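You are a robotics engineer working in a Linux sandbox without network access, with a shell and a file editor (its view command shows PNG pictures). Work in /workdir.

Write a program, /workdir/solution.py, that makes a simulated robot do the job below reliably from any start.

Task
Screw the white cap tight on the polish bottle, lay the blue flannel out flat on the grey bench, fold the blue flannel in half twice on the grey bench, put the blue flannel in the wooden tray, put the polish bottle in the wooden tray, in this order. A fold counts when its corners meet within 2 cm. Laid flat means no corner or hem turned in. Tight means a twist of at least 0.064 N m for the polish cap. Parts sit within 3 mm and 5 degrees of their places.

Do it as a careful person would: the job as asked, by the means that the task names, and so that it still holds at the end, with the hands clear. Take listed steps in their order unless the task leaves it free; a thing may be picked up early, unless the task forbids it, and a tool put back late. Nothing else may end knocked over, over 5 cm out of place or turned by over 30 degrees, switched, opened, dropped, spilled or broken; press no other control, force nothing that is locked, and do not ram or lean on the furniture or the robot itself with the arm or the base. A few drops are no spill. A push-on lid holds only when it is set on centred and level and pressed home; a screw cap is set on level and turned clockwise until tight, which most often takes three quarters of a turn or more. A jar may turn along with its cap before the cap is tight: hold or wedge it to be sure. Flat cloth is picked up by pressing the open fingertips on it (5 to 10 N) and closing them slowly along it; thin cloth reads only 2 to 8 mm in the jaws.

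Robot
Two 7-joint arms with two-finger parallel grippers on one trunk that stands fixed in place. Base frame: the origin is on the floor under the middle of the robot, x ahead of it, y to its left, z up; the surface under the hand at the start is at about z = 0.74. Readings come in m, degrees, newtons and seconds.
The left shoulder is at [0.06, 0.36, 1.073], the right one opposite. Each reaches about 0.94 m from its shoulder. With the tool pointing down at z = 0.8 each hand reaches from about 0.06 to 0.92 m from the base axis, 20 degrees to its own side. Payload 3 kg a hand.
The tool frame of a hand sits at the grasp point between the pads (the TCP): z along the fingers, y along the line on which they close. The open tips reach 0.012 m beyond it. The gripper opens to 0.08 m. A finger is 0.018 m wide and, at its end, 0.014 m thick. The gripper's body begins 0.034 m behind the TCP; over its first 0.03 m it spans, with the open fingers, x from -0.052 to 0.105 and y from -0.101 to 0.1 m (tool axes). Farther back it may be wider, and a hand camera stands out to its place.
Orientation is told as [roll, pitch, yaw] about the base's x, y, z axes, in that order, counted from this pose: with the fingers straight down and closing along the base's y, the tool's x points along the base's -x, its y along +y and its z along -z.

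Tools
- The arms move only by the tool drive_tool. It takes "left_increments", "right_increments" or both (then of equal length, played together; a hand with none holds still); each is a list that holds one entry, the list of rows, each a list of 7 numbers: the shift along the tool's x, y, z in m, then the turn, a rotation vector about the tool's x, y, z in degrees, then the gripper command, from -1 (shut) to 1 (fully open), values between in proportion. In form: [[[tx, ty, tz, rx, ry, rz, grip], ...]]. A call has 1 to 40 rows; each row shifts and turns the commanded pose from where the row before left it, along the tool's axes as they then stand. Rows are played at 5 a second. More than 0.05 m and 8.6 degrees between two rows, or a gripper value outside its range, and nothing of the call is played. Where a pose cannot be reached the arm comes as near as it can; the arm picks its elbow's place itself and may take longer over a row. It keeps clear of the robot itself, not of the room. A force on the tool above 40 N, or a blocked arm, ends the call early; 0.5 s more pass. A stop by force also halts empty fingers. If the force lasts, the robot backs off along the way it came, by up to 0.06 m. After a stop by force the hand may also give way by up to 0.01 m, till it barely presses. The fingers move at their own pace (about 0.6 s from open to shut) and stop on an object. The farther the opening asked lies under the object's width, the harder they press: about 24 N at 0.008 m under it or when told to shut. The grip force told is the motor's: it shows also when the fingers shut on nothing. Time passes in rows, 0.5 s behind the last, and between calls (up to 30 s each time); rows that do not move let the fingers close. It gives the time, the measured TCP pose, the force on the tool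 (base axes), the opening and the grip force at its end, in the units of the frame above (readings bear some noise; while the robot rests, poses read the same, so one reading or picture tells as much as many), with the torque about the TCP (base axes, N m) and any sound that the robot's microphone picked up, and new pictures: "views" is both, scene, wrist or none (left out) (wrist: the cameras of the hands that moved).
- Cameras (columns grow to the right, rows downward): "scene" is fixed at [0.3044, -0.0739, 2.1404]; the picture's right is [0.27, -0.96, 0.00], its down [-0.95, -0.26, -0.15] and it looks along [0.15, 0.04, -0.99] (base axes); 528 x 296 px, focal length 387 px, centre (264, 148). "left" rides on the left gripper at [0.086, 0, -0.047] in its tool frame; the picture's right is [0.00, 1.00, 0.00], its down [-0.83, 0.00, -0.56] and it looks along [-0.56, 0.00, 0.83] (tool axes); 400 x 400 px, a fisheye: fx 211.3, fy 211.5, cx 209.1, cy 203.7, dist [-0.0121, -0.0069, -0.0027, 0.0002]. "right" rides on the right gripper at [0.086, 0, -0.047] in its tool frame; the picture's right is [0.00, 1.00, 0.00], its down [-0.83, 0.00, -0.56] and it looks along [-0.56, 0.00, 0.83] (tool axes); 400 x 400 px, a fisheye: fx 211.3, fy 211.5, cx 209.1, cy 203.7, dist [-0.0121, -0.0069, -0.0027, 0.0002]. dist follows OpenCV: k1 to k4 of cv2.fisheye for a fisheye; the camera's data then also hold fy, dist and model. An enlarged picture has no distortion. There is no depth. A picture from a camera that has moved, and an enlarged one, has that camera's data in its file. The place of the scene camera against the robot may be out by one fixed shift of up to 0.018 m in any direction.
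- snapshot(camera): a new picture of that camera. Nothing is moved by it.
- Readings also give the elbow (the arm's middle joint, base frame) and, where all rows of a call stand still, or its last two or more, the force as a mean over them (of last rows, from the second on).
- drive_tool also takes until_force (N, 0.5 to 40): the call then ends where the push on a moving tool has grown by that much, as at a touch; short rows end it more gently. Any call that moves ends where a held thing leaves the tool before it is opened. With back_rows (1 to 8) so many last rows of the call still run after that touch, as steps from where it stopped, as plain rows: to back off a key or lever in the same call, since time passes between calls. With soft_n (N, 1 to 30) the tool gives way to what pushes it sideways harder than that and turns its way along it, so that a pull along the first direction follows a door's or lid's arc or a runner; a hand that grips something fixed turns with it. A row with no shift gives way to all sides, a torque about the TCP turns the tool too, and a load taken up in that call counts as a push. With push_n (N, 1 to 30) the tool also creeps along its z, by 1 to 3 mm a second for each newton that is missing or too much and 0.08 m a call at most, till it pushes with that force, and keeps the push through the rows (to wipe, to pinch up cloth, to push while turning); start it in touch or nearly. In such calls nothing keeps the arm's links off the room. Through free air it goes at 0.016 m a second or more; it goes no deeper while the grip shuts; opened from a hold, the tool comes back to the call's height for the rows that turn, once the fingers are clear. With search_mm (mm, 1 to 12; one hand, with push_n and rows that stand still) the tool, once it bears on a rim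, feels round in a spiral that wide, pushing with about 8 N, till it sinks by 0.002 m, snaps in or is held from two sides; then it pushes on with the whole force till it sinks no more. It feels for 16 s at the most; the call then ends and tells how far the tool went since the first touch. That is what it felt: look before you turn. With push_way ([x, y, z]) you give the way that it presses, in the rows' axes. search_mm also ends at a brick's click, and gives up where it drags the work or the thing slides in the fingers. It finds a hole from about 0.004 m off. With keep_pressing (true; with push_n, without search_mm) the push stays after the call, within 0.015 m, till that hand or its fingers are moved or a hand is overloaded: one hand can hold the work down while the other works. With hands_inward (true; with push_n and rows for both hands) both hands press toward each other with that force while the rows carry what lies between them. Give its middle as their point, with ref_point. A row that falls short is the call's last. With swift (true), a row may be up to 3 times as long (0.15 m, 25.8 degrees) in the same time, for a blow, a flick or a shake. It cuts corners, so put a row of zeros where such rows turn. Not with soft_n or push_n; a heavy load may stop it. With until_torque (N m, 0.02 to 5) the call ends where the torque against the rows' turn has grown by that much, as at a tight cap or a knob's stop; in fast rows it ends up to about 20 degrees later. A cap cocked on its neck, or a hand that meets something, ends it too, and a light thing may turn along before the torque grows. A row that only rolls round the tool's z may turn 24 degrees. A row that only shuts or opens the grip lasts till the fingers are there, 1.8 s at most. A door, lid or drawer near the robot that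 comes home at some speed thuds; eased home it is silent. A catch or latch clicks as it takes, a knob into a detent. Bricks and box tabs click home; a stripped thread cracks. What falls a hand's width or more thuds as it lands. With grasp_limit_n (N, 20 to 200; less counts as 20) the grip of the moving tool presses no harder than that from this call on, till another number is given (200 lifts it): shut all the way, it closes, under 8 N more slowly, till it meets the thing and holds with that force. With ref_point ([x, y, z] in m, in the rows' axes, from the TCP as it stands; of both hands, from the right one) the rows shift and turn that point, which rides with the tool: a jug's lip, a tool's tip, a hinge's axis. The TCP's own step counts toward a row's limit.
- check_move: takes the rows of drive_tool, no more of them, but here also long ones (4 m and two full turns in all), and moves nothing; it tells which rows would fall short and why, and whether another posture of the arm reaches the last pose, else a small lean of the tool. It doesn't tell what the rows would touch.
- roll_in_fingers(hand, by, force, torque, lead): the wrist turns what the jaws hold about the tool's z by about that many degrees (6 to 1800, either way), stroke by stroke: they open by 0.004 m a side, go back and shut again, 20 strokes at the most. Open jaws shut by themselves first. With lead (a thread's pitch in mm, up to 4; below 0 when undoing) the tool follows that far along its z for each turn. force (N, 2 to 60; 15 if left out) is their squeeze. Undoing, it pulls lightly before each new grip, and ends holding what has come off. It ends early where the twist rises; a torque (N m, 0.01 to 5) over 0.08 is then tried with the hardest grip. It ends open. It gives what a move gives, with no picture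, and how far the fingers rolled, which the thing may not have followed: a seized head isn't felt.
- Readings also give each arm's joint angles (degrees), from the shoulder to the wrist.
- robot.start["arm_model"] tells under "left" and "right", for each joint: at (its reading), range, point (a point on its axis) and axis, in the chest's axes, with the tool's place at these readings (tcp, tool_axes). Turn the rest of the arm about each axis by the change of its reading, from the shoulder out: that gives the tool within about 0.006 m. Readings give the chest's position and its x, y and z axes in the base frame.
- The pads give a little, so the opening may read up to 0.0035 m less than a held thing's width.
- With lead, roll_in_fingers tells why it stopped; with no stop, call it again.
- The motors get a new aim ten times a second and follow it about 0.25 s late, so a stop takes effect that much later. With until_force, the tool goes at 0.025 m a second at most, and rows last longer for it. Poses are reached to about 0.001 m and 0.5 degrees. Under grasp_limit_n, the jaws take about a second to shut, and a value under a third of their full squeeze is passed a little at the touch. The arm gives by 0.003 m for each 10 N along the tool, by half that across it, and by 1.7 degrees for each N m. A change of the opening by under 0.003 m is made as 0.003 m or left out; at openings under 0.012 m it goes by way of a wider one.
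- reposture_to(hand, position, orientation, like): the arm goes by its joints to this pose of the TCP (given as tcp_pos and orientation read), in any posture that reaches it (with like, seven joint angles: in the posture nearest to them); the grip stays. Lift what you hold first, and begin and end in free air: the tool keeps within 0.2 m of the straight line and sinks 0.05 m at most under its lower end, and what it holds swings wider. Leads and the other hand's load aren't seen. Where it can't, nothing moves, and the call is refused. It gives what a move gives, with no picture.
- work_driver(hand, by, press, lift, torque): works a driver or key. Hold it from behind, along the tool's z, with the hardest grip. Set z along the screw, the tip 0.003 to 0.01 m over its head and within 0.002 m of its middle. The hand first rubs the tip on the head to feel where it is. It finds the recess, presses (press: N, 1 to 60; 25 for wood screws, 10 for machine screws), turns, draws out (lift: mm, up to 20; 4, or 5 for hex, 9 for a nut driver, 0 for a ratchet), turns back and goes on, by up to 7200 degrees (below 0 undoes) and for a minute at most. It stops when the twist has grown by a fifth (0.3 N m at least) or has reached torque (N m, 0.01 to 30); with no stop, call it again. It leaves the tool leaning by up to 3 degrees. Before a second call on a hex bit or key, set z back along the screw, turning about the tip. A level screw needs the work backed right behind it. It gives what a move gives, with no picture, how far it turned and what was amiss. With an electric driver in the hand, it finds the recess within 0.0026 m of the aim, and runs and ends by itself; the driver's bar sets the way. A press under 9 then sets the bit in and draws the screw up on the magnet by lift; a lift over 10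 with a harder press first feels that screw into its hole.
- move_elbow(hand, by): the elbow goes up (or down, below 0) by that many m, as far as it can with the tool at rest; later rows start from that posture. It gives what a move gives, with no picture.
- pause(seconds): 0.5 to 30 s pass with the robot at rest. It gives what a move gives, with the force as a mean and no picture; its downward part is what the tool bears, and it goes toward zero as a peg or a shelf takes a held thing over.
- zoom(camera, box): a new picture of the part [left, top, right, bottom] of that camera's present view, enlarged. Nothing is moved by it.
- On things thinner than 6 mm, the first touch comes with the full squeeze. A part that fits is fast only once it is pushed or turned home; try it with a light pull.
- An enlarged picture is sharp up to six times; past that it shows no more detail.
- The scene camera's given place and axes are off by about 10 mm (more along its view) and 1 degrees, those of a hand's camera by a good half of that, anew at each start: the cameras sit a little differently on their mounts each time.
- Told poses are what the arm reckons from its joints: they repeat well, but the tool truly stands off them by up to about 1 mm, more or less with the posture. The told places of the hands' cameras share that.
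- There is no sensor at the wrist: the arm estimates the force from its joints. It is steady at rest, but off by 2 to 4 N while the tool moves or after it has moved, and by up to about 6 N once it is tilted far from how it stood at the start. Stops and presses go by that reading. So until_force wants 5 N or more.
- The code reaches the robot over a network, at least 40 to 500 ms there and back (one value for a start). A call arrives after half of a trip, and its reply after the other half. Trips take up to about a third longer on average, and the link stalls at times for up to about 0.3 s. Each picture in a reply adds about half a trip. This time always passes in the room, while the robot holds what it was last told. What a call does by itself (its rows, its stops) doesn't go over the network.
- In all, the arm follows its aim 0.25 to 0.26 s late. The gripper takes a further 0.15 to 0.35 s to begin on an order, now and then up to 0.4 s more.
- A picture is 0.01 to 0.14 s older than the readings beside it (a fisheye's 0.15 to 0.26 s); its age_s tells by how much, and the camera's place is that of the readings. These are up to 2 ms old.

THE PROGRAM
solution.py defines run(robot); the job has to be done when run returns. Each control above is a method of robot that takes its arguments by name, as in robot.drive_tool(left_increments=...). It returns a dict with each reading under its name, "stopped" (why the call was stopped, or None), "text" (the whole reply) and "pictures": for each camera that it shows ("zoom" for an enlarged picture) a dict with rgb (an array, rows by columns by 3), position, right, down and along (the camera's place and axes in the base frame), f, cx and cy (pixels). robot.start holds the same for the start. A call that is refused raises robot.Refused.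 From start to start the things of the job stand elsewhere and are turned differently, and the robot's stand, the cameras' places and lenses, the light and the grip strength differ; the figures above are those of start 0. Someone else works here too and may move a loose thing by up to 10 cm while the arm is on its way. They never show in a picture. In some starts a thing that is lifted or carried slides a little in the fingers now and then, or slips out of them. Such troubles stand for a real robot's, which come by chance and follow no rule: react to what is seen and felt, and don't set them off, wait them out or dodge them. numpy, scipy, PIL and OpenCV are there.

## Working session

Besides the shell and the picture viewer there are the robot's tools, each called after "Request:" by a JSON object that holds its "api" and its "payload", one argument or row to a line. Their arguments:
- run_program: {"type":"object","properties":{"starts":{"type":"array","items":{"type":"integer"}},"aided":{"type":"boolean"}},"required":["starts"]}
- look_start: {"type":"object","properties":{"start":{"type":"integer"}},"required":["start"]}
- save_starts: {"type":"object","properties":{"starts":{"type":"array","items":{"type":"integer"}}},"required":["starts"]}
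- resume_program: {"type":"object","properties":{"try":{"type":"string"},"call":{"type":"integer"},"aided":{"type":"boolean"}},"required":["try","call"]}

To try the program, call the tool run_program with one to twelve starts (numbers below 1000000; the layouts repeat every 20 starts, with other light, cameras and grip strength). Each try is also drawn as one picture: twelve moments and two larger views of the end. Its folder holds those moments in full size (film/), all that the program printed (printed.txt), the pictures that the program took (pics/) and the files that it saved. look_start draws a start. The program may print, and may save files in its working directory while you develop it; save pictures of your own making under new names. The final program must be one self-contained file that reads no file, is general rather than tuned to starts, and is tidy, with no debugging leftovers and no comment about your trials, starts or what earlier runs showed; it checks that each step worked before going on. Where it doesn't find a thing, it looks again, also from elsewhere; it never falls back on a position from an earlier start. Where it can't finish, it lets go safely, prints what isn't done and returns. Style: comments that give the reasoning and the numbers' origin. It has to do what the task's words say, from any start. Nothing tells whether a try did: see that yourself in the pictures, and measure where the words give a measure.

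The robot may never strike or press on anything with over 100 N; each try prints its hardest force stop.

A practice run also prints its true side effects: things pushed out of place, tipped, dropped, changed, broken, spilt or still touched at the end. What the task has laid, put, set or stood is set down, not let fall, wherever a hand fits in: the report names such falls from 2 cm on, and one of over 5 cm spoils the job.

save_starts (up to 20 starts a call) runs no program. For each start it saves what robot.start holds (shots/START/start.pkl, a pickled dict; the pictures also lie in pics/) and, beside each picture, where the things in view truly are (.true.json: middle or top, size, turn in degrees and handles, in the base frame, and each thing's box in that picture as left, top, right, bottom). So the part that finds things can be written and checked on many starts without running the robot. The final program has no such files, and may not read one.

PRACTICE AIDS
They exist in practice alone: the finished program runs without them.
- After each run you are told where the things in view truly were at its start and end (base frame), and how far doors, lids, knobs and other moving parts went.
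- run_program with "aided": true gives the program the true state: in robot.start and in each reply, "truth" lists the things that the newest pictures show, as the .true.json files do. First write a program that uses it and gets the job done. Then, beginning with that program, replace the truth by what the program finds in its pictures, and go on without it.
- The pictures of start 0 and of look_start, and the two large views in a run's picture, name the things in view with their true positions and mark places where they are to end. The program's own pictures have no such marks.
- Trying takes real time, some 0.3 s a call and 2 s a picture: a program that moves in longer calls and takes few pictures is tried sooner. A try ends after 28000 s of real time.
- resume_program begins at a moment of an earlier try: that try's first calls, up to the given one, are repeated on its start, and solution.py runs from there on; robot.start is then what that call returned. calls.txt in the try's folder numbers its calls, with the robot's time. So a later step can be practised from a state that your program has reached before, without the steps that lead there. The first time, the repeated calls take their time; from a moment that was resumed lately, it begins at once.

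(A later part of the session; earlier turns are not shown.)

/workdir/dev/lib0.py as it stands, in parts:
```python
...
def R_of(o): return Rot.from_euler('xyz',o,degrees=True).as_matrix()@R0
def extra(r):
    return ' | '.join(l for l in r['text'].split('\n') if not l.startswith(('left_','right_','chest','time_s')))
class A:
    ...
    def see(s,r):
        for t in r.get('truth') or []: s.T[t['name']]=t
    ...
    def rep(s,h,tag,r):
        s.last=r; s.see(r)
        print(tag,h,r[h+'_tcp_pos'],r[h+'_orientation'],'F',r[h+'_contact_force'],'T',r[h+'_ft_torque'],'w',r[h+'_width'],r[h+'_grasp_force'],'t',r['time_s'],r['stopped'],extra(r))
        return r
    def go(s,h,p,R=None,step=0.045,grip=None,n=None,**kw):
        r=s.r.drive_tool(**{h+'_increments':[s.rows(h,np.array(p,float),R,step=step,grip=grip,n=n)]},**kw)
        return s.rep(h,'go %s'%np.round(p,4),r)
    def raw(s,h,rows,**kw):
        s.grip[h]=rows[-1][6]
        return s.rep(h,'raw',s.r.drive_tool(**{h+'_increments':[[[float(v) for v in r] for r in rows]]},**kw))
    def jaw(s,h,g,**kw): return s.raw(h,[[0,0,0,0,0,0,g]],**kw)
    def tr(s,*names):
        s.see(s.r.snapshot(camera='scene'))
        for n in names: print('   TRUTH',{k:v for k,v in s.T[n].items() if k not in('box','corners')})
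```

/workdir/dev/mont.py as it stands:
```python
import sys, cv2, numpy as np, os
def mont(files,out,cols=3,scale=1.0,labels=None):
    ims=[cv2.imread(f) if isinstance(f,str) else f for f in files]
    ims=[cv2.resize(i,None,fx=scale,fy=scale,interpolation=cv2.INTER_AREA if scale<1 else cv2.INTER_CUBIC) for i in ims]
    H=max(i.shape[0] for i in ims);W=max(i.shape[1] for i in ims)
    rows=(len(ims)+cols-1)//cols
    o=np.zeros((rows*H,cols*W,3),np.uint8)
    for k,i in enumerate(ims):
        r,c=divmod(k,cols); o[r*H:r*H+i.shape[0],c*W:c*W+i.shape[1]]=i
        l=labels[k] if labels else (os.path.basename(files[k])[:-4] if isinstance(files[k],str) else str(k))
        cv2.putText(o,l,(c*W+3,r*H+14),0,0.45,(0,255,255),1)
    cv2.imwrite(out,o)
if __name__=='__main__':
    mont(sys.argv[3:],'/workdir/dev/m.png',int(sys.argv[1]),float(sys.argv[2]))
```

View /workdir/dev/m.png

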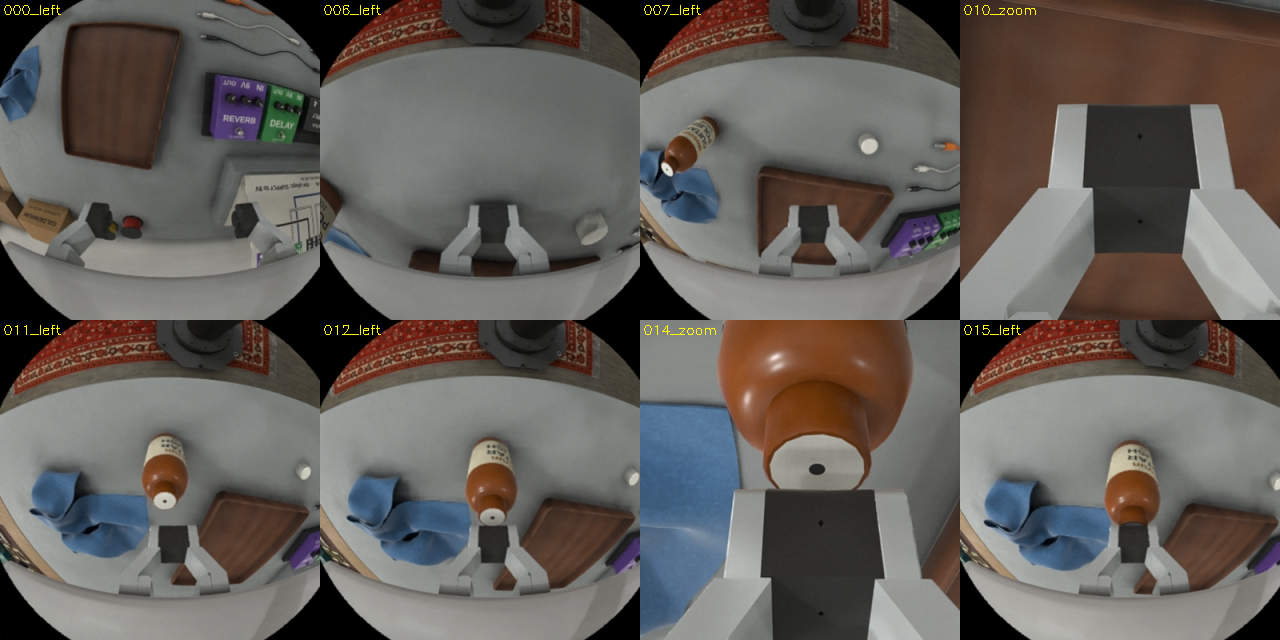

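```bash
cd /workdir; cat dev/lib0.py - > solution.py <<'E'
def run(robot):
    a=A(robot); T=a.T
    D=R_of([0,0,0])
    a.go('right',[0.4,-0.55,1.05],D)
    for z in (0.9,0.8,0.79,0.785):
        k=np.array(T['polish cap']['centre']); print(k)
        a.go('left',[k[0],k[1],z],D,grip=0.2,views='wrist')
    a.go('left',[k[0],k[1],0.755],D,step=0.02)
    a.jaw('left',-1,views='wrist')
    a.go('left',[k[0],k[1],0.90],D,views='wrist'); a.tr('polish cap')
    robot.zoom(camera='left',box=[160,220,260,320])
    b=np.array(T['polish bottle']['centre'])
    a.go('left',[b[0],b[1],0.885],D,views='wrist')
    b=np.array(T['polish bottle']['centre'])
    a.go('left',[b[0],b[1],0.865],D,views='wrist');a.tr('polish cap','polish bottle')
    robot.zoom(camera='left',box=[160,200,260,300])
    a.go('left',[b[0],b[1],0.835],D,step=0.002,until_force=6,views='wrist');a.tr('polish cap','polish bottle')
    robot.zoom(camera='left',box=[160,200,260,300])
    for i in range(4):
        r=a.rep('left','roll',robot.roll_in_fingers(hand='left',by=180,lead=3,torque=0.08))
        a.see(robot.snapshot(camera='left')); a.tr('polish cap','polish bottle')
E
sed -i "s/'chest','time_s')/'chest','time_s','left joints','right joints')/" dev/lib0.py solution.py
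```

```text
(no output)
```

Request:
{"api": "run_program", "payload": {
  "starts": [0],
  "aided": true
}}

```text
start 0: the program ran to its end; ended at 88 s after 29 calls; force stops 0; side effects: none; picture: runs/004_start0/film.png
truly, at the start (base frame, m): polish bottle middle [0.394, -0.174, 0.792], turned -141.0 degrees; polish cap middle [0.394, -0.019, 0.748], turned 93.0 degrees; blue flannel middle [0.525, -0.335, 0.76], its own corners [[0.427, -0.298, 0.741], [0.526, -0.342, 0.741], [0.657, -0.385, 0.745], [0.472, -0.205, 0.742]], 30% lying open; grey bench top [0.745, 0.118, 0.74], turned -90.0 degrees; care tray top [0.637, -0.014, 0.745], turned -102.0 degrees; wooden tray middle [0.637, -0.014, 0.752], turned -102.0 degrees; black power plug middle [0.513, 0.188, 0.745], turned -170.0 degrees; white power plug middle [0.463, 0.181, 0.745], turned -168.0 degrees; white power lead middle [0.463, 0.29, 0.742]; orange patch plug middle [0.413, 0.222, 0.746], turned -160.0 degrees; black power lead middle [0.513, 0.34, 0.742]; orange patch lead middle [0.413, 0.325, 0.743]
truly, at the end (base frame, m): polish bottle middle [0.404, -0.169, 0.792], turned 169.0 degrees; polish cap middle [0.404, -0.169, 0.844], turned 97.0 degrees; blue flannel middle [0.525, -0.335, 0.76], its own corners [[0.427, -0.298, 0.741], [0.526, -0.342, 0.741], [0.657, -0.385, 0.745], [0.472, -0.205, 0.742]], 30% lying open; grey bench top [0.745, 0.118, 0.74], turned -90.0 degrees; care tray top [0.637, -0.014, 0.745], turned -102.0 degrees; wooden tray middle [0.637, -0.014, 0.752], turned -102.0 degrees; orange patch plug middle [0.413, 0.222, 0.746], turned -160.0 degrees
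3, 0.07] w 0.0245 24.1 t 21.3 stopped in row 6 (left hand): the force on the tool changed by as much as was asked; the commanded pose now lies on the row's line, as far along as the tool got stopped in row 6 (left hand): the force on the tool changed by as much as was asked; the commanded pose now lies on the row's line, as far along as the tool got
   TRUTH {'name': 'polish cap', 'centre': [0.393, -0.174, 0.852], 'size': [0.025, 0.025, 0.017], 'yaw': 93.0, 'tilt': 1, 'foot_top_z': [0.844, 0.861]}
   TRUTH {'name': 'polish bottle', 'centre': [0.394, -0.174, 0.792], 'size': [0.042, 0.042, 0.104], 'yaw': -141.0, 'tilt': 0, 'foot_top_z': [0.74, 0.844]}
roll left [0.3935, -0.1721, 0.8574] [0.1, 0.2, -179.9] F [-0.1, 0.3, -0.1] T [-0.16, 0.01, 0.03] w 0.0383 0.2 t 30.8 None fingers rolled: 180.0 | strokes: 2
   TRUTH {'name': 'polish cap', 'centre': [0.398, -0.171, 0.847], 'size': [0.025, 0.025, 0.017], 'yaw': -82.0, 'tilt': 31, 'foot_top_z': [0.831, 0.864]}
   TRUTH {'name': 'polish bottle', 'centre': [0.394, -0.175, 0.792], 'size': [0.042, 0.042, 0.104], 'yaw': -142.0, 'tilt': 0, 'foot_top_z': [0.74, 0.844]}
roll left [0.3942, -0.1724, 0.8601] [0.0, 0.3, 179.7] F [0.0, 0.4, -0.1] T [-0.05, 0.14, 0.02] w 0.0391 0.1 t 49.8 None fingers rolled: 180.0 | strokes: 3
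   TRUTH {'name': 'polish cap', 'centre': [0.397, -0.169, 0.844], 'size': [0.025, 0.025, 0.017], 'yaw': 96.0, 'tilt': 0, 'foot_top_z': [0.835, 0.852]}
   TRUTH {'name': 'polish bottle', 'centre': [0.397, -0.169, 0.792], 'size': [0.042, 0.042, 0.104], 'yaw': 120.0, 'tilt': 0, 'foot_top_z': [0.74, 0.844]}
roll left [0.3936, -0.1717, 0.8597] [-0.1, 0.3, 179.7] F [1.8, -0.9, 1.2] T [-0.1, 0.14, 0.16] w 0.038 0.0 t 68.7 None fingers rolled: 180.0 | strokes: 3
   TRUTH {'name': 'polish cap', 'centre': [0.389, -0.175, 0.844], 'size': [0.025, 0.025, 0.017], 'yaw': -84.0, 'tilt': 0, 'foot_top_z': [0.835, 0.852]}
   TRUTH {'name': 'polish bottle', 'centre': [0.389, -0.175, 0.792], 'size': [0.042, 0.042, 0.104], 'yaw': -43.0, 'tilt': 0, 'foot_top_z': [0.74, 0.844]}
roll left [0.3937, -0.172, 0.8596] [0.1, 0.2, 179.7] F [0.1, 0.6, 1.1] T [-0.19, 0.0, 0.08] w 0.0376 0.0 t 87.6 None fingers rolled: 180.0 | strokes: 3
   TRUTH {'name': 'polish cap', 'centre': [0.404, -0.169, 0.844], 'size': [0.025, 0.025, 0.017], 'yaw': 97.0, 'tilt': 0, 'foot_top_z': [0.835, 0.852]}
   TRUTH {'name': 'polish bottle', 'centre': [0.404, -0.169, 0.792], 'size': [0.042, 0.042, 0.104], 'yaw': 169.0, 'tilt': 0, 'foot_top_z': [0.74, 0.844]}
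```

```bash
cd /workdir; d=$(ls -d runs/* | tail -1); cut -c1-430 $d/printed.txt; cd $d/pics; python3 /workdir/dev/mont.py 5 0.75 $(ls *left.png *zoom.png | sort | tail -15)
```

```text
go [ 0.4  -0.55  1.05] right [0.4006, -0.5496, 1.0502] [0.0, 0.1, 0.1] F [-1.0, -0.5, 0.4] T [-0.14, -0.15, -0.22] w 0.0799 0.0 t 2.4 None 
[ 0.394 -0.019  0.748]
go [ 0.394 -0.019  0.9  ] left [0.3948, -0.0184, 0.9012] [0.0, 0.0, 0.0] F [0.2, 0.9, 1.1] T [-0.29, 0.04, -0.14] w 0.0481 0.0 t 5.5 None 
[ 0.394 -0.019  0.748]
go [ 0.394 -0.019  0.8  ] left [0.3932, -0.0194, 0.7994] [0.0, 0.0, 0.0] F [1.4, -2.0, 0.7] T [0.27, 0.02, -0.01] w 0.0481 0.1 t 7.8 None 
[ 0.394 -0.019  0.748]
go [ 0.394 -0.019  0.79 ] left [0.3937, -0.0191, 0.7894] [0.0, 0.1, 0.0] F [0.0, -0.4, 1.9] T [0.06, 0.1, 0.03] w 0.0481 0.1 t 8.9 None 
[ 0.394 -0.019  0.748]
go [ 0.394 -0.019  0.785] left [0.3936, -0.0191, 0.7855] [0.0, 0.0, 0.0] F [0.7, 1.0, 2.1] T [-0.23, 0.08, 0.06] w 0.0481 0.0 t 10.0 None 
go [ 0.394 -0.019  0.755] left [0.3948, -0.0194, 0.7552] [0.0, 0.0, 0.1] F [0.6, -0.8, 1.3] T [0.14, 0.0, 0.16] w 0.0481 0.0 t 11.3 None 
raw left [0.395, -0.0193, 0.755] [0.0, 0.0, 0.0] F [0.7, -0.6, 1.2] T [0.13, 0.01, 0.18] w 0.0245 23.8 t 13.1 None 
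go [ 0.394 -0.019  0.9  ] left [0.3932, -0.0186, 0.9005] [0.0, 0.0, 0.0] F [0.5, -1.9, -0.6] T [0.16, 0.07, -0.03] w 0.0245 24.0 t 14.8 None 
   TRUTH {'name': 'polish cap', 'centre': [0.392, -0.018, 0.894], 'size': [0.025, 0.025, 0.017], 'yaw': 93.0, 'tilt': 0, 'foot_top_z': [0.885, 0.902]}
go [ 0.394 -0.174  0.885] left [0.3944, -0.1741, 0.8844] [0.1, 0.0, 0.0] F [-0.4, -1.1, 0.6] T [-0.04, -0.05, -0.14] w 0.0245 24.1 t 17.3 None 
go [ 0.394 -0.174  0.865] left [0.3939, -0.1741, 0.8651] [0.0, 0.0, 0.0] F [-0.6, -0.4, 0.8] T [0.01, -0.07, -0.03] w 0.0245 23.4 t 18.4 None 
   TRUTH {'name': 'polish cap', 'centre': [0.393, -0.174, 0.859], 'size': [0.025, 0.025, 0.017], 'yaw': 93.0, 'tilt': 0, 'foot_top_z': [0.85, 0.867]}
   TRUTH {'name': 'polish bottle', 'centre': [0.394, -0.174, 0.792], 'size': [0.042, 0.042, 0.104], 'yaw': -141.0, 'tilt': 0, 'foot_top_z': [0.74, 0.844]}
go [ 0.394 -0.174  0.835] left [0.3942, -0.1746, 0.8587] [0.0, 0.0, 0.0] F [0.5, 0.3, 0.1] T [-0.12, 0.03, 0.07] w 0.0245 24.1 t 21.3 stopped in row 6 (left hand): the force on the tool changed by as much as was asked; the commanded pose now lies on the row's line, as far along as the tool got stopped in row 6 (left hand): the force on the tool changed by as much as was asked; the commanded pose now lies on the row's line, as 
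   TRUTH {'name': 'polish cap', 'centre': [0.393, -0.174, 0.852], 'size': [0.025, 0.025, 0.017], 'yaw': 93.0, 'tilt': 1, 'foot_top_z': [0.844, 0.861]}
   TRUTH {'name': 'polish bottle', 'centre': [0.394, -0.174, 0.792], 'size': [0.042, 0.042, 0.104], 'yaw': -141.0, 'tilt': 0, 'foot_top_z': [0.74, 0.844]}
roll left [0.3935, -0.1721, 0.8574] [0.1, 0.2, -179.9] F [-0.1, 0.3, -0.1] T [-0.16, 0.01, 0.03] w 0.0383 0.2 t 30.8 None fingers rolled: 180.0 | strokes: 2
   TRUTH {'name': 'polish cap', 'centre': [0.398, -0.171, 0.847], 'size': [0.025, 0.025, 0.017], 'yaw': -82.0, 'tilt': 31, 'foot_top_z': [0.831, 0.864]}
   TRUTH {'name': 'polish bottle', 'centre': [0.394, -0.175, 0.792], 'size': [0.042, 0.042, 0.104], 'yaw': -142.0, 'tilt': 0, 'foot_top_z': [0.74, 0.844]}
roll left [0.3942, -0.1724, 0.8601] [0.0, 0.3, 179.7] F [0.0, 0.4, -0.1] T [-0.05, 0.14, 0.02] w 0.0391 0.1 t 49.8 None fingers rolled: 180.0 | strokes: 3
   TRUTH {'name': 'polish cap', 'centre': [0.397, -0.169, 0.844], 'size': [0.025, 0.025, 0.017], 'yaw': 96.0, 'tilt': 0, 'foot_top_z': [0.835, 0.852]}
   TRUTH {'name': 'polish bottle', 'centre': [0.397, -0.169, 0.792], 'size': [0.042, 0.042, 0.104], 'yaw': 120.0, 'tilt': 0, 'foot_top_z': [0.74, 0.844]}
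roll left [0.3936, -0.1717, 0.8597] [-0.1, 0.3, 179.7] F [1.8, -0.9, 1.2] T [-0.1, 0.14, 0.16] w 0.038 0.0 t 68.7 None fingers rolled: 180.0 | strokes: 3
   TRUTH {'name': 'polish cap', 'centre': [0.389, -0.175, 0.844], 'size': [0.025, 0.025, 0.017], 'yaw': -84.0, 'tilt': 0, 'foot_top_z': [0.835, 0.852]}
   TRUTH {'name': 'polish bottle', 'centre': [0.389, -0.175, 0.792], 'size': [0.042, 0.042, 0.104], 'yaw': -43.0, 'tilt': 0, 'foot_top_z': [0.74, 0.844]}
roll left [0.3937, -0.172, 0.8596] [0.1, 0.2, 179.7] F [0.1, 0.6, 1.1] T [-0.19, 0.0, 0.08] w 0.0376 0.0 t 87.6 None fingers rolled: 180.0 | strokes: 3
   TRUTH {'name': 'polish cap', 'centre': [0.404, -0.169, 0.844], 'size': [0.025, 0.025, 0.017], 'yaw': 97.0, 'tilt': 0, 'foot_top_z': [0.835, 0.852]}
   TRUTH {'name': 'polish bottle', 'centre': [0.404, -0.169, 0.792], 'size': [0.042, 0.042, 0.104], 'yaw': 169.0, 'tilt': 0, 'foot_top_z': [0.74, 0.844]}
```

View /workdir/dev/m.png

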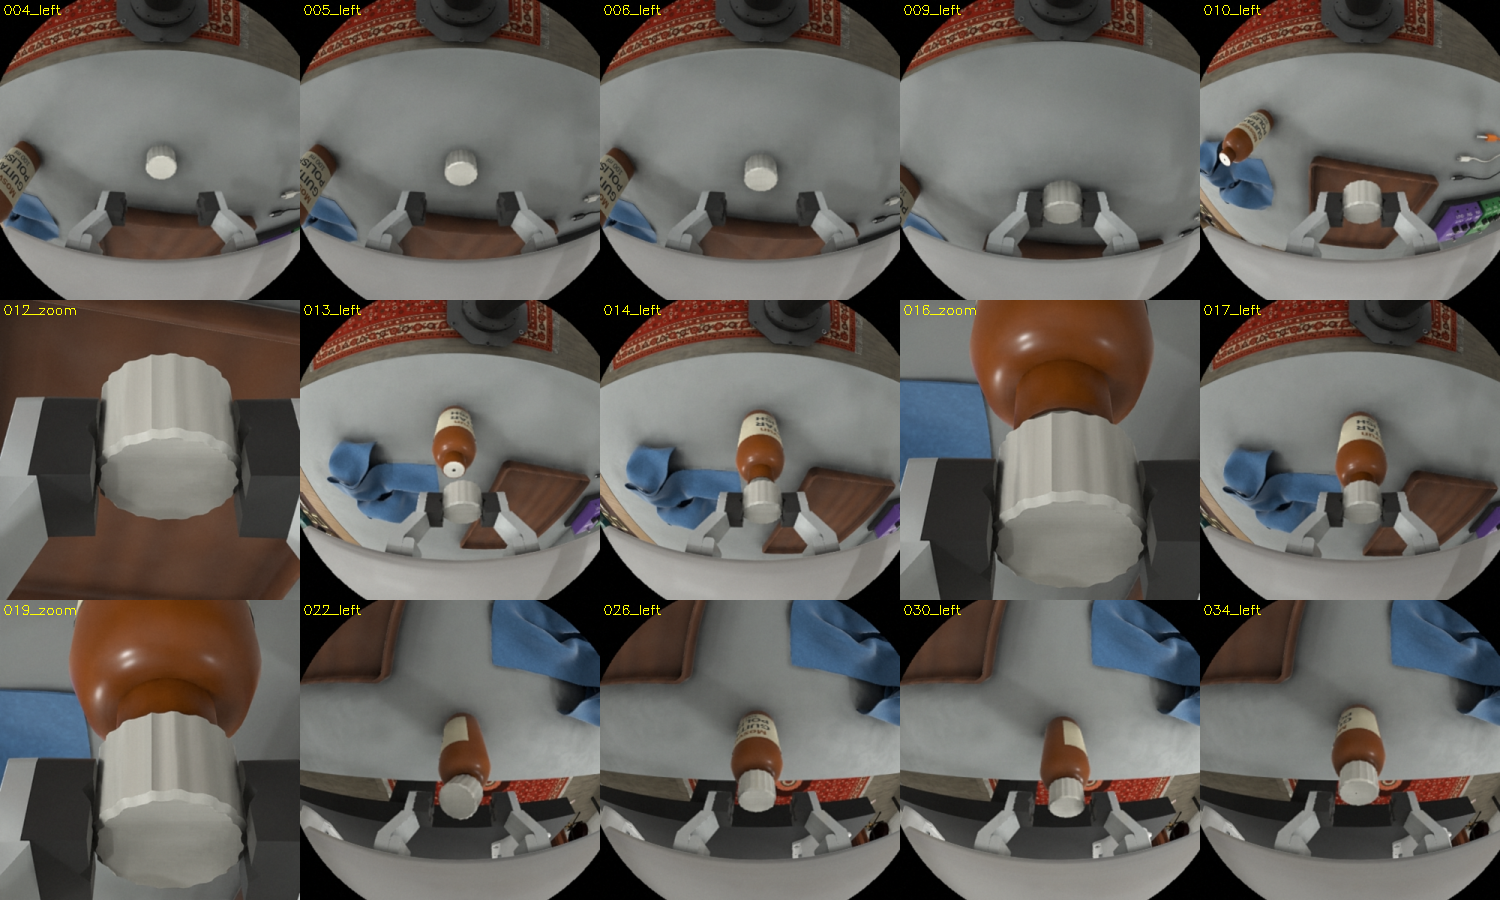

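```bash
cd /workdir; cat runs/004_start0/calls.txt | head -20; cat dev/lib0.py - > solution.py <<'E'
def run(robot):
    a=A(robot); T=a.T
    a.tr('polish cap','polish bottle')
    b=np.array(T['polish bottle']['centre'])
    a.go('left',[b[0],b[1],0.862],R_of([0,0,60]))
    a.raw('left',[[0,0,0,0,0,0,-1]]*3,push_n=10,search_mm=3); a.tr('polish cap','polish bottle')
    for i in range(9):
        r=a.raw('left',[[0,0,0,0,0,10,-1]]*4,push_n=20,until_torque=0.1); a.tr('polish cap','polish bottle')
E
```

```text
1 2.4 s drive_tool
2 5.5 s drive_tool
3 7.8 s drive_tool
4 8.9 s drive_tool
5 10.0 s drive_tool
6 11.3 s drive_tool
7 13.1 s drive_tool
8 14.8 s drive_tool
9 15.2 s snapshot
10 15.6 s zoom
11 17.3 s drive_tool
12 18.4 s drive_tool
13 18.8 s snapshot
14 19.1 s zoom
15 21.3 s drive_tool
16 21.7 s snapshot
17 22.1 s zoom
18 30.8 s roll_in_fingers
19 31.1 s snapshot
20 31.4 s snapshot
```

Request:
{"api": "resume_program", "payload": {
  "try": "runs/004_start0",
  "call": 12,
  "aided": true
}}

```text
start 0: the program ran to its end; ended at 43 s after 22 calls; force stops 0; side effects: care polish is still touched; care cap is still touched; picture: runs/005_start0/film.png
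truly, at the start (base frame, m): polish bottle middle [0.394, -0.174, 0.792], turned -141.0 degrees; polish cap middle [0.394, -0.019, 0.748], turned 93.0 degrees; blue flannel middle [0.525, -0.335, 0.76], its own corners [[0.427, -0.298, 0.741], [0.526, -0.342, 0.741], [0.657, -0.385, 0.745], [0.472, -0.205, 0.742]], 30% lying open; grey bench top [0.745, 0.118, 0.74], turned -90.0 degrees; care tray top [0.637, -0.014, 0.745], turned -102.0 degrees; wooden tray middle [0.637, -0.014, 0.752], turned -102.0 degrees; black power plug middle [0.513, 0.188, 0.745], turned -170.0 degrees; white power plug middle [0.463, 0.181, 0.745], turned -168.0 degrees; white power lead middle [0.463, 0.29, 0.742]; orange patch plug middle [0.413, 0.222, 0.746], turned -160.0 degrees; black power lead middle [0.513, 0.34, 0.742]; orange patch lead middle [0.413, 0.325, 0.743]
truly, at the end (base frame, m): polish bottle middle [0.4, -0.182, 0.792], turned -147.0 degrees; polish cap middle [0.4, -0.182, 0.842], turned -84.0 degrees; blue flannel middle [0.525, -0.335, 0.76], its own corners [[0.427, -0.298, 0.741], [0.526, -0.342, 0.741], [0.657, -0.385, 0.745], [0.472, -0.205, 0.742]], 30% lying open; grey bench top [0.745, 0.118, 0.74], turned -90.0 degrees; care tray top [0.637, -0.014, 0.745], turned -102.0 degrees; wooden tray middle [0.637, -0.014, 0.752], turned -102.0 degrees; white power plug middle [0.463, 0.181, 0.745], turned -168.0 degrees; black power plug middle [0.513, 0.188, 0.745], turned -170.0 degrees; orange patch plug middle [0.413, 0.222, 0.746], turned -160.0 degrees
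   TRUTH {'name': 'polish bottle', 'centre': [0.397, -0.176, 0.792], 'size': [0.042, 0.042, 0.104], 'yaw': -142.0, 'tilt': 0, 'foot_top_z': [0.74, 0.844]}
raw left [0.397, -0.1789, 0.8439] [0.8, 0.0, -145.7] F [-0.5, 3.3, 17.5] T [0.04, 0.4, 0.07] w 0.0239 24.5 t 36.8 None 
   TRUTH {'name': 'polish cap', 'centre': [0.399, -0.178, 0.843], 'size': [0.025, 0.025, 0.017], 'yaw': -41.0, 'tilt': 0, 'foot_top_z': [0.834, 0.851]}
   TRUTH {'name': 'polish bottle', 'centre': [0.399, -0.178, 0.792], 'size': [0.042, 0.042, 0.104], 'yaw': -146.0, 'tilt': 0, 'foot_top_z': [0.74, 0.844]}
raw left [0.3972, -0.1789, 0.8428] [0.7, 0.6, -170.5] F [1.7, -0.7, 0.9] T [-0.07, 0.28, -0.01] w 0.0239 23.4 t 39.0 stopped in row 3 (left hand): the torque grew by the amount asked; the commanded pose is now the measured one stopped in row 3 (left hand): the torque grew by the amount asked; the commanded pose is now the measured one
   TRUTH {'name': 'polish cap', 'centre': [0.4, -0.178, 0.842], 'size': [0.025, 0.025, 0.017], 'yaw': -65.0, 'tilt': 0, 'foot_top_z': [0.834, 0.851]}
   TRUTH {'name': 'polish bottle', 'centre': [0.4, -0.178, 0.792], 'size': [0.042, 0.042, 0.104], 'yaw': -143.0, 'tilt': 0, 'foot_top_z': [0.74, 0.844]}
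raw left [0.3976, -0.1797, 0.8426] [0.6, 0.8, -178.4] F [-0.6, -0.3, 2.9] T [-0.02, -0.08, -0.13] w 0.0239 23.4 t 40.5 stopped in row 3 (left hand): the torque grew by the amount asked; the commanded pose is now the measured one stopped in row 3 (left hand): the torque grew by the amount asked; the commanded pose is now the measured one
   TRUTH {'name': 'polish cap', 'centre': [0.4, -0.179, 0.842], 'size': [0.025, 0.025, 0.017], 'yaw': -74.0, 'tilt': 0, 'foot_top_z': [0.834, 0.851]}
   TRUTH {'name': 'polish bottle', 'centre': [0.4, -0.179, 0.792], 'size': [0.042, 0.042, 0.104], 'yaw': -142.0, 'tilt': 0, 'foot_top_z': [0.74, 0.844]}
raw left [0.3971, -0.182, 0.8424] [0.6, 1.1, 171.1] F [0.5, 0.2, 2.2] T [-0.06, 0.1, -0.11] w 0.0239 24.0 t 42.1 stopped in row 3 (left hand): the torque grew by the amount asked; the commanded pose is now the measured one stopped in row 3 (left hand): the torque grew by the amount asked; the commanded pose is now the measured one
   TRUTH {'name': 'polish cap', 'centre': [0.4, -0.182, 0.842], 'size': [0.025, 0.025, 0.017], 'yaw': -84.0, 'tilt': 0, 'foot_top_z': [0.834, 0.851]}
   TRUTH {'name': 'polish bottle', 'centre': [0.4, -0.182, 0.792], 'size': [0.042, 0.042, 0.104], 'yaw': -147.0, 'tilt': 0, 'foot_top_z': [0.74, 0.844]}
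```

```bash
cd /workdir; d=$(ls -d runs/* | tail -1); cut -c1-530 $d/printed.txt
```

```text
   TRUTH {'name': 'polish cap', 'centre': [0.393, -0.174, 0.859], 'size': [0.025, 0.025, 0.017], 'yaw': 93.0, 'tilt': 0, 'foot_top_z': [0.85, 0.867]}
   TRUTH {'name': 'polish bottle', 'centre': [0.394, -0.174, 0.792], 'size': [0.042, 0.042, 0.104], 'yaw': -141.0, 'tilt': 0, 'foot_top_z': [0.74, 0.844]}
go [ 0.394 -0.174  0.862] left [0.3934, -0.1738, 0.862] [-0.1, 0.0, 59.6] F [-1.4, -0.1, 0.1] T [-0.09, -0.13, 0.06] w 0.0245 23.6 t 21.3 None 
raw left [0.3942, -0.1743, 0.8505] [-0.2, 0.2, 59.6] F [0.5, -0.8, 1.5] T [-0.14, 0.02, 0.04] w 0.0243 24.0 t 24.4 stopped in row 3 (left hand): it sank and bears again, or is held from two sides; the commanded pose is now the measured one the left tool went since the first touch: [0.0003, 0.0002, -0.008] | stopped in row 3 (left hand): it sank and bears again, or is held from two sides; the commanded pose is now the measured one
   TRUTH {'name': 'polish cap', 'centre': [0.394, -0.175, 0.845], 'size': [0.025, 0.025, 0.017], 'yaw': 154.0, 'tilt': 1, 'foot_top_z': [0.836, 0.853]}
   TRUTH {'name': 'polish bottle', 'centre': [0.395, -0.174, 0.792], 'size': [0.042, 0.042, 0.104], 'yaw': -140.0, 'tilt': 1, 'foot_top_z': [0.74, 0.845]}
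raw left [0.3965, -0.1752, 0.8489] [-0.7, -0.2, 19.7] F [1.7, 2.0, 19.0] T [0.38, 0.18, 0.05] w 0.0243 23.8 t 26.4 None 
   TRUTH {'name': 'polish cap', 'centre': [0.396, -0.176, 0.844], 'size': [0.025, 0.025, 0.017], 'yaw': 116.0, 'tilt': 0, 'foot_top_z': [0.835, 0.853]}
   TRUTH {'name': 'polish bottle', 'centre': [0.396, -0.175, 0.792], 'size': [0.042, 0.042, 0.104], 'yaw': -145.0, 'tilt': 0, 'foot_top_z': [0.74, 0.844]}
raw left [0.3968, -0.1759, 0.8482] [-0.8, -0.8, -20.4] F [0.3, 1.5, 20.5] T [-0.44, -0.05, -0.11] w 0.0243 24.2 t 28.7 None 
   TRUTH {'name': 'polish cap', 'centre': [0.396, -0.175, 0.844], 'size': [0.025, 0.025, 0.017], 'yaw': 77.0, 'tilt': 0, 'foot_top_z': [0.835, 0.852]}
   TRUTH {'name': 'polish bottle', 'centre': [0.396, -0.175, 0.792], 'size': [0.042, 0.042, 0.104], 'yaw': -145.0, 'tilt': 0, 'foot_top_z': [0.74, 0.844]}
raw left [0.3968, -0.1763, 0.8482] [-0.6, -0.8, -25.1] F [0.2, -1.3, 1.7] T [0.09, 0.1, 0.04] w 0.0241 24.3 t 30.2 stopped in row 2 (left hand): the torque grew by the amount asked; the commanded pose is now the measured one stopped in row 2 (left hand): the torque grew by the amount asked; the commanded pose is now the measured one
   TRUTH {'name': 'polish cap', 'centre': [0.396, -0.176, 0.844], 'size': [0.025, 0.025, 0.017], 'yaw': 72.0, 'tilt': 0, 'foot_top_z': [0.835, 0.852]}
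   TRUTH {'name': 'polish bottle', 'centre': [0.396, -0.176, 0.792], 'size': [0.042, 0.042, 0.104], 'yaw': -139.0, 'tilt': 0, 'foot_top_z': [0.74, 0.844]}
raw left [0.3972, -0.1785, 0.8449] [0.0, -0.9, -65.4] F [-1.1, 2.3, 15.1] T [-0.16, 0.02, -0.07] w 0.0239 23.7 t 32.6 None 
   TRUTH {'name': 'polish cap', 'centre': [0.397, -0.176, 0.843], 'size': [0.025, 0.025, 0.017], 'yaw': 40.0, 'tilt': 0, 'foot_top_z': [0.835, 0.852]}
   TRUTH {'name': 'polish bottle', 'centre': [0.397, -0.176, 0.792], 'size': [0.042, 0.042, 0.104], 'yaw': -141.0, 'tilt': 0, 'foot_top_z': [0.74, 0.844]}
raw left [0.3964, -0.1789, 0.8447] [0.5, -0.8, -105.3] F [-4.2, 2.3, 21.5] T [0.05, -0.03, 0.02] w 0.0239 23.9 t 34.9 None 
   TRUTH {'name': 'polish cap', 'centre': [0.397, -0.177, 0.843], 'size': [0.025, 0.025, 0.017], 'yaw': 0.0, 'tilt': 0, 'foot_top_z': [0.834, 0.851]}
   TRUTH {'name': 'polish bottle', 'centre': [0.397, -0.176, 0.792], 'size': [0.042, 0.042, 0.104], 'yaw': -142.0, 'tilt': 0, 'foot_top_z': [0.74, 0.844]}
raw left [0.397, -0.1789, 0.8439] [0.8, 0.0, -145.7] F [-0.5, 3.3, 17.5] T [0.04, 0.4, 0.07] w 0.0239 24.5 t 36.8 None 
   TRUTH {'name': 'polish cap', 'centre': [0.399, -0.178, 0.843], 'size': [0.025, 0.025, 0.017], 'yaw': -41.0, 'tilt': 0, 'foot_top_z': [0.834, 0.851]}
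   TRUTH {'name': 'polish bottle', 'centre': [0.399, -0.178, 0.792], 'size': [0.042, 0.042, 0.104], 'yaw': -146.0, 'tilt': 0, 'foot_top_z': [0.74, 0.844]}
raw left [0.3972, -0.1789, 0.8428] [0.7, 0.6, -170.5] F [1.7, -0.7, 0.9] T [-0.07, 0.28, -0.01] w 0.0239 23.4 t 39.0 stopped in row 3 (left hand): the torque grew by the amount asked; the commanded pose is now the measured one stopped in row 3 (left hand): the torque grew by the amount asked; the commanded pose is now the measured one
   TRUTH {'name': 'polish cap', 'centre': [0.4, -0.178, 0.842], 'size': [0.025, 0.025, 0.017], 'yaw': -65.0, 'tilt': 0, 'foot_top_z': [0.834, 0.851]}
   TRUTH {'name': 'polish bottle', 'centre': [0.4, -0.178, 0.792], 'size': [0.042, 0.042, 0.104], 'yaw': -143.0, 'tilt': 0, 'foot_top_z': [0.74, 0.844]}
raw left [0.3976, -0.1797, 0.8426] [0.6, 0.8, -178.4] F [-0.6, -0.3, 2.9] T [-0.02, -0.08, -0.13] w 0.0239 23.4 t 40.5 stopped in row 3 (left hand): the torque grew by the amount asked; the commanded pose is now the measured one stopped in row 3 (left hand): the torque grew by the amount asked; the commanded pose is now the measured one
   TRUTH {'name': 'polish cap', 'centre': [0.4, -0.179, 0.842], 'size': [0.025, 0.025, 0.017], 'yaw': -74.0, 'tilt': 0, 'foot_top_z': [0.834, 0.851]}
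   TRUTH {'name': 'polish bottle', 'centre': [0.4, -0.179, 0.792], 'size': [0.042, 0.042, 0.104], 'yaw': -142.0, 'tilt': 0, 'foot_top_z': [0.74, 0.844]}
raw left [0.3971, -0.182, 0.8424] [0.6, 1.1, 171.1] F [0.5, 0.2, 2.2] T [-0.06, 0.1, -0.11] w 0.0239 24.0 t 42.1 stopped in row 3 (left hand): the torque grew by the amount asked; the commanded pose is now the measured one stopped in row 3 (left hand): the torque grew by the amount asked; the commanded pose is now the measured one
   TRUTH {'name': 'polish cap', 'centre': [0.4, -0.182, 0.842], 'size': [0.025, 0.025, 0.017], 'yaw': -84.0, 'tilt': 0, 'foot_top_z': [0.834, 0.851]}
   TRUTH {'name': 'polish bottle', 'centre': [0.4, -0.182, 0.792], 'size': [0.042, 0.042, 0.104], 'yaw': -147.0, 'tilt': 0, 'foot_top_z': [0.74, 0.844]}
```

```bash
cd /workdir; cat dev/lib0.py - > solution.py <<'E'
def run(robot):
    a=A(robot); T=a.T
    def st():
        a.see(robot.snapshot(camera='scene')); c=T['polish cap']; b=T['polish bottle']
        print('    cap',c['centre'],c['foot_top_z'],c['yaw'],'bot',b['centre'],b['yaw'],b['tilt'],'rel',(c['yaw']-b['yaw'])%360)
    b=np.array(T['polish bottle']['centre'])
    a.go('left',[b[0],b[1],0.862],R_of([0,0,60]))
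    a.raw('left',[[0,0,0,0,0,0,-1]]*3,push_n=10,search_mm=3); st()
    r=a.raw('left',[[0,0,0,0,0,20,-1]]*12,push_n=12); st()
    a.jaw('left',0.0); st()
    b=np.array(T['polish bottle']['centre'])
    a.go('left',[b[0],b[1],0.87])
    a.raw('left',[[0,0,0,0,0,-20,0]]*12); st()
    a.go('left',[b[0],b[1],0.848],R_of([0,0,60]))
    a.jaw('left',-1); st()
    for i in range(10):
        r=a.raw('left',[[0,0,0,0,0,8,-1]]*4,push_n=12); st()
E
```

```text
(no output)
```

Request:
{"api": "resume_program", "payload": {
  "try": "runs/004_start0",
  "call": 12,
  "aided": true
}}

```text
start 0: the program ran to its end; ended at 59 s after 33 calls; force stops 0; side effects: care cap is still touched; picture: runs/006_start0/film.png
truly, at the start (base frame, m): polish bottle middle [0.394, -0.174, 0.792], turned -141.0 degrees; polish cap middle [0.394, -0.019, 0.748], turned 93.0 degrees; blue flannel middle [0.525, -0.335, 0.76], its own corners [[0.427, -0.298, 0.741], [0.526, -0.342, 0.741], [0.657, -0.385, 0.745], [0.472, -0.205, 0.742]], 30% lying open; grey bench top [0.745, 0.118, 0.74], turned -90.0 degrees; care tray top [0.637, -0.014, 0.745], turned -102.0 degrees; wooden tray middle [0.637, -0.014, 0.752], turned -102.0 degrees; black power plug middle [0.513, 0.188, 0.745], turned -170.0 degrees; white power plug middle [0.463, 0.181, 0.745], turned -168.0 degrees; white power lead middle [0.463, 0.29, 0.742]; orange patch plug middle [0.413, 0.222, 0.746], turned -160.0 degrees; black power lead middle [0.513, 0.34, 0.742]; orange patch lead middle [0.413, 0.325, 0.743]
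truly, at the end (base frame, m): polish bottle middle [0.396, -0.176, 0.792], turned -168.0 degrees; polish cap middle [0.396, -0.176, 0.84], turned -36.0 degrees; blue flannel middle [0.525, -0.335, 0.76], its own corners [[0.427, -0.298, 0.741], [0.526, -0.342, 0.741], [0.657, -0.385, 0.745], [0.472, -0.205, 0.742]], 30% lying open; grey bench top [0.745, 0.118, 0.74], turned -90.0 degrees; care tray top [0.637, -0.014, 0.745], turned -102.0 degrees; wooden tray middle [0.637, -0.014, 0.752], turned -102.0 degrees; white power plug middle [0.463, 0.181, 0.745], turned -168.0 degrees; black power plug middle [0.513, 0.188, 0.745], turned -170.0 degrees; orange patch plug middle [0.413, 0.222, 0.746], turned -160.0 degrees
 0.8482] [-0.3, -0.1, 59.8] F [-1.0, -0.1, 1.9] T [-0.01, 0.03, 0.01] w 0.04 0.0 t 37.1 None 
raw left [0.395, -0.1759, 0.8482] [-0.3, -0.1, 59.8] F [-0.5, -0.5, 1.4] T [0.07, 0.07, -0.05] w 0.0239 24.1 t 38.4 None 
    cap [0.396, -0.175, 0.842] [0.834, 0.851] -78.0 bot [0.396, -0.175, 0.792] -145.0 0 rel 67.0
raw left [0.3957, -0.1768, 0.8477] [-0.2, -0.1, 28.0] F [-2.3, 1.0, 13.1] T [0.07, 0.16, -0.02] w 0.0239 23.4 t 40.4 None 
    cap [0.397, -0.176, 0.842] [0.833, 0.851] -109.0 bot [0.397, -0.176, 0.792] -148.0 0 rel 39.0
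raw left [0.3959, -0.1766, 0.8474] [-0.2, -0.3, -4.1] F [-0.7, 2.5, 9.8] T [0.01, 0.14, -0.08] w 0.0239 24.0 t 42.4 None 
    cap [0.397, -0.177, 0.842] [0.833, 0.85] -141.0 bot [0.397, -0.176, 0.792] -148.0 0 rel 7.0
raw left [0.3958, -0.1766, 0.8472] [0.2, -0.6, -36.3] F [2.2, 3.2, 9.3] T [-0.26, 0.34, 0.08] w 0.0239 24.1 t 44.3 None 
    cap [0.397, -0.177, 0.842] [0.833, 0.85] -173.0 bot [0.397, -0.177, 0.792] -149.0 0 rel 336.0
raw left [0.3963, -0.1772, 0.8469] [0.5, -0.4, -68.2] F [1.7, 1.7, 14.2] T [-0.21, 0.26, -0.09] w 0.0239 23.7 t 46.2 None 
    cap [0.397, -0.178, 0.841] [0.833, 0.85] 155.0 bot [0.397, -0.177, 0.792] -149.0 1 rel 304.0
raw left [0.3966, -0.177, 0.8466] [0.3, 0.0, -100.4] F [0.7, 0.9, 11.8] T [-0.03, 0.18, 0.01] w 0.0239 23.5 t 48.3 None 
    cap [0.397, -0.178, 0.841] [0.832, 0.85] 123.0 bot [0.397, -0.177, 0.792] -149.0 1 rel 272.0
raw left [0.3967, -0.1768, 0.8463] [0.2, 0.0, -132.1] F [0.6, 1.0, 9.2] T [-0.18, -0.07, -0.03] w 0.0239 23.9 t 50.2 None 
    cap [0.396, -0.177, 0.841] [0.832, 0.85] 91.0 bot [0.397, -0.177, 0.792] -149.0 1 rel 240.0
raw left [0.3964, -0.1766, 0.846] [0.4, 0.4, -164.3] F [2.3, 0.1, 13.2] T [-0.03, 0.0, -0.01] w 0.0239 24.2 t 52.2 None 
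    cap [0.396, -0.177, 0.841] [0.832, 0.849] 59.0 bot [0.397, -0.177, 0.792] -150.0 1 rel 209.0
raw left [0.3962, -0.177, 0.8457] [0.0, 0.5, 163.7] F [1.8, -0.3, 12.4] T [-0.2, 0.1, -0.12] w 0.0238 23.9 t 54.2 None 
    cap [0.396, -0.177, 0.84] [0.832, 0.849] 27.0 bot [0.397, -0.177, 0.792] -150.0 1 rel 177.0
raw left [0.3961, -0.1771, 0.8454] [-0.2, 0.4, 131.7] F [1.3, -3.2, 12.4] T [-0.03, 0.09, 0.17] w 0.0239 23.7 t 56.1 None 
    cap [0.396, -0.176, 0.84] [0.831, 0.849] -5.0 bot [0.397, -0.177, 0.792] -150.0 1 rel 145.0
raw left [0.3953, -0.1773, 0.8449] [-0.3, 0.2, 99.8] F [0.6, 0.0, 12.1] T [-0.13, 0.07, -0.04] w 0.0238 24.4 t 58.0 None 
    cap [0.396, -0.176, 0.84] [0.831, 0.848] -36.0 bot [0.396, -0.176, 0.792] -168.0 0 rel 132.0
```

```bash
cd /workdir; d=$(ls -d runs/* | tail -1); cut -c1-330 $d/printed.txt
```

```text
go [ 0.394 -0.174  0.862] left [0.3937, -0.1738, 0.8615] [0.0, 0.0, 59.6] F [1.5, -1.0, 0.1] T [0.08, 0.25, -0.05] w 0.0245 23.6 t 20.9 None 
raw left [0.3941, -0.1742, 0.8504] [-0.3, 0.1, 60.1] F [-0.1, -0.1, 1.9] T [0.0, 0.09, -0.02] w 0.0241 24.0 t 25.0 stopped in row 3 (left hand): it sank and bears again, or is held from two sides; the commanded pose is now the measured one the left tool went since the first touch: [0.0003, 0.0007, -0.0079] | stopped in row 3 (le
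    cap [0.394, -0.175, 0.845] [0.836, 0.854] 158.0 bot [0.395, -0.174, 0.792] -139.0 2 rel 297.0
raw left [0.3944, -0.1753, 0.8472] [0.3, 0.4, 180.0] F [-1.2, 0.6, 10.3] T [-0.07, 0.04, 0.08] w 0.0239 23.8 t 29.0 None 
    cap [0.396, -0.175, 0.842] [0.834, 0.851] -78.0 bot [0.396, -0.175, 0.792] -145.0 0 rel 67.0
raw left [0.3945, -0.1751, 0.8472] [0.3, 0.3, -179.9] F [-0.2, -0.1, 0.2] T [-0.17, 0.03, 0.14] w 0.04 0.0 t 31.2 None 
    cap [0.396, -0.175, 0.842] [0.834, 0.851] -78.0 bot [0.396, -0.175, 0.792] -145.0 0 rel 67.0
go [ 0.396 -0.175  0.87 ] left [0.3956, -0.1734, 0.8649] [0.2, 0.3, -179.9] F [0.3, 0.3, 0.5] T [-0.11, -0.08, -0.1] w 0.04 0.1 t 32.6 None 
raw left [0.3965, -0.1735, 0.8654] [-0.1, 0.2, 60.4] F [1.4, -1.2, 1.9] T [0.05, 0.11, 0.11] w 0.04 0.1 t 35.7 None 
    cap [0.396, -0.175, 0.842] [0.834, 0.851] -78.0 bot [0.396, -0.175, 0.792] -145.0 0 rel 67.0
go [ 0.396 -0.175  0.848] left [0.3952, -0.1756, 0.8482] [-0.3, -0.1, 59.8] F [-1.0, -0.1, 1.9] T [-0.01, 0.03, 0.01] w 0.04 0.0 t 37.1 None 
raw left [0.395, -0.1759, 0.8482] [-0.3, -0.1, 59.8] F [-0.5, -0.5, 1.4] T [0.07, 0.07, -0.05] w 0.0239 24.1 t 38.4 None 
    cap [0.396, -0.175, 0.842] [0.834, 0.851] -78.0 bot [0.396, -0.175, 0.792] -145.0 0 rel 67.0
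raw left [0.3957, -0.1768, 0.8477] [-0.2, -0.1, 28.0] F [-2.3, 1.0, 13.1] T [0.07, 0.16, -0.02] w 0.0239 23.4 t 40.4 None 
    cap [0.397, -0.176, 0.842] [0.833, 0.851] -109.0 bot [0.397, -0.176, 0.792] -148.0 0 rel 39.0
raw left [0.3959, -0.1766, 0.8474] [-0.2, -0.3, -4.1] F [-0.7, 2.5, 9.8] T [0.01, 0.14, -0.08] w 0.0239 24.0 t 42.4 None 
    cap [0.397, -0.177, 0.842] [0.833, 0.85] -141.0 bot [0.397, -0.176, 0.792] -148.0 0 rel 7.0
raw left [0.3958, -0.1766, 0.8472] [0.2, -0.6, -36.3] F [2.2, 3.2, 9.3] T [-0.26, 0.34, 0.08] w 0.0239 24.1 t 44.3 None 
    cap [0.397, -0.177, 0.842] [0.833, 0.85] -173.0 bot [0.397, -0.177, 0.792] -149.0 0 rel 336.0
raw left [0.3963, -0.1772, 0.8469] [0.5, -0.4, -68.2] F [1.7, 1.7, 14.2] T [-0.21, 0.26, -0.09] w 0.0239 23.7 t 46.2 None 
    cap [0.397, -0.178, 0.841] [0.833, 0.85] 155.0 bot [0.397, -0.177, 0.792] -149.0 1 rel 304.0
raw left [0.3966, -0.177, 0.8466] [0.3, 0.0, -100.4] F [0.7, 0.9, 11.8] T [-0.03, 0.18, 0.01] w 0.0239 23.5 t 48.3 None 
    cap [0.397, -0.178, 0.841] [0.832, 0.85] 123.0 bot [0.397, -0.177, 0.792] -149.0 1 rel 272.0
raw left [0.3967, -0.1768, 0.8463] [0.2, 0.0, -132.1] F [0.6, 1.0, 9.2] T [-0.18, -0.07, -0.03] w 0.0239 23.9 t 50.2 None 
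    cap [0.396, -0.177, 0.841] [0.832, 0.85] 91.0 bot [0.397, -0.177, 0.792] -149.0 1 rel 240.0
raw left [0.3964, -0.1766, 0.846] [0.4, 0.4, -164.3] F [2.3, 0.1, 13.2] T [-0.03, 0.0, -0.01] w 0.0239 24.2 t 52.2 None 
    cap [0.396, -0.177, 0.841] [0.832, 0.849] 59.0 bot [0.397, -0.177, 0.792] -150.0 1 rel 209.0
raw left [0.3962, -0.177, 0.8457] [0.0, 0.5, 163.7] F [1.8, -0.3, 12.4] T [-0.2, 0.1, -0.12] w 0.0238 23.9 t 54.2 None 
    cap [0.396, -0.177, 0.84] [0.832, 0.849] 27.0 bot [0.397, -0.177, 0.792] -150.0 1 rel 177.0
raw left [0.3961, -0.1771, 0.8454] [-0.2, 0.4, 131.7] F [1.3, -3.2, 12.4] T [-0.03, 0.09, 0.17] w 0.0239 23.7 t 56.1 None 
    cap [0.396, -0.176, 0.84] [0.831, 0.849] -5.0 bot [0.397, -0.177, 0.792] -150.0 1 rel 145.0
raw left [0.3953, -0.1773, 0.8449] [-0.3, 0.2, 99.8] F [0.6, 0.0, 12.1] T [-0.13, 0.07, -0.04] w 0.0238 24.4 t 58.0 None 
    cap [0.396, -0.176, 0.84] [0.831, 0.848] -36.0 bot [0.396, -0.176, 0.792] -168.0 0 rel 132.0
```

```bash
cd /workdir; tail -3 runs/006_start0/calls.txt; cat dev/lib0.py - > solution.py <<'E'
def run(robot):
    a=A(robot); T=a.T
    def st():
        a.see(robot.snapshot(camera='scene')); c=T['polish cap']; b=T['polish bottle']
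        print('    cap',c['centre'],c['foot_top_z'],c['yaw'],'bot',b['centre'],b['yaw'],b['tilt'],'rel',(c['yaw']-b['yaw'])%360)
    for push in (8,12,16,20,28):
        a.jaw('left',0.0)
        b=np.array(T['polish bottle']['centre'])
        a.go('left',[b[0],b[1],0.87])
        y=a.last['left_orientation'][2]
        d=(60-y)%360
        if d>350: d-=360
        n=max(1,int(abs(d)//20)+1)
        a.raw('left',[[0,0,0,0,0,-d/n,0]]*n)
        a.go('left',[b[0],b[1],0.8465],R_of([0,0,60]))
        a.go('left',[b[0],b[1],0.8465],R_of([0,0,60]))
        a.jaw('left',-1); st()
        tz=[]
        for i in range(10):
            r=a.raw('left',[[0,0,0,0,0,7,-1]]*2,push_n=push); tz.append(r['left_ft_torque'][2])
            if i%3==0: st()
        print('PUSH',push,np.mean(tz),np.std(tz))
E
```

```text
43 56.4 s snapshot
44 58.0 s drive_tool
45 58.3 s snapshot
```

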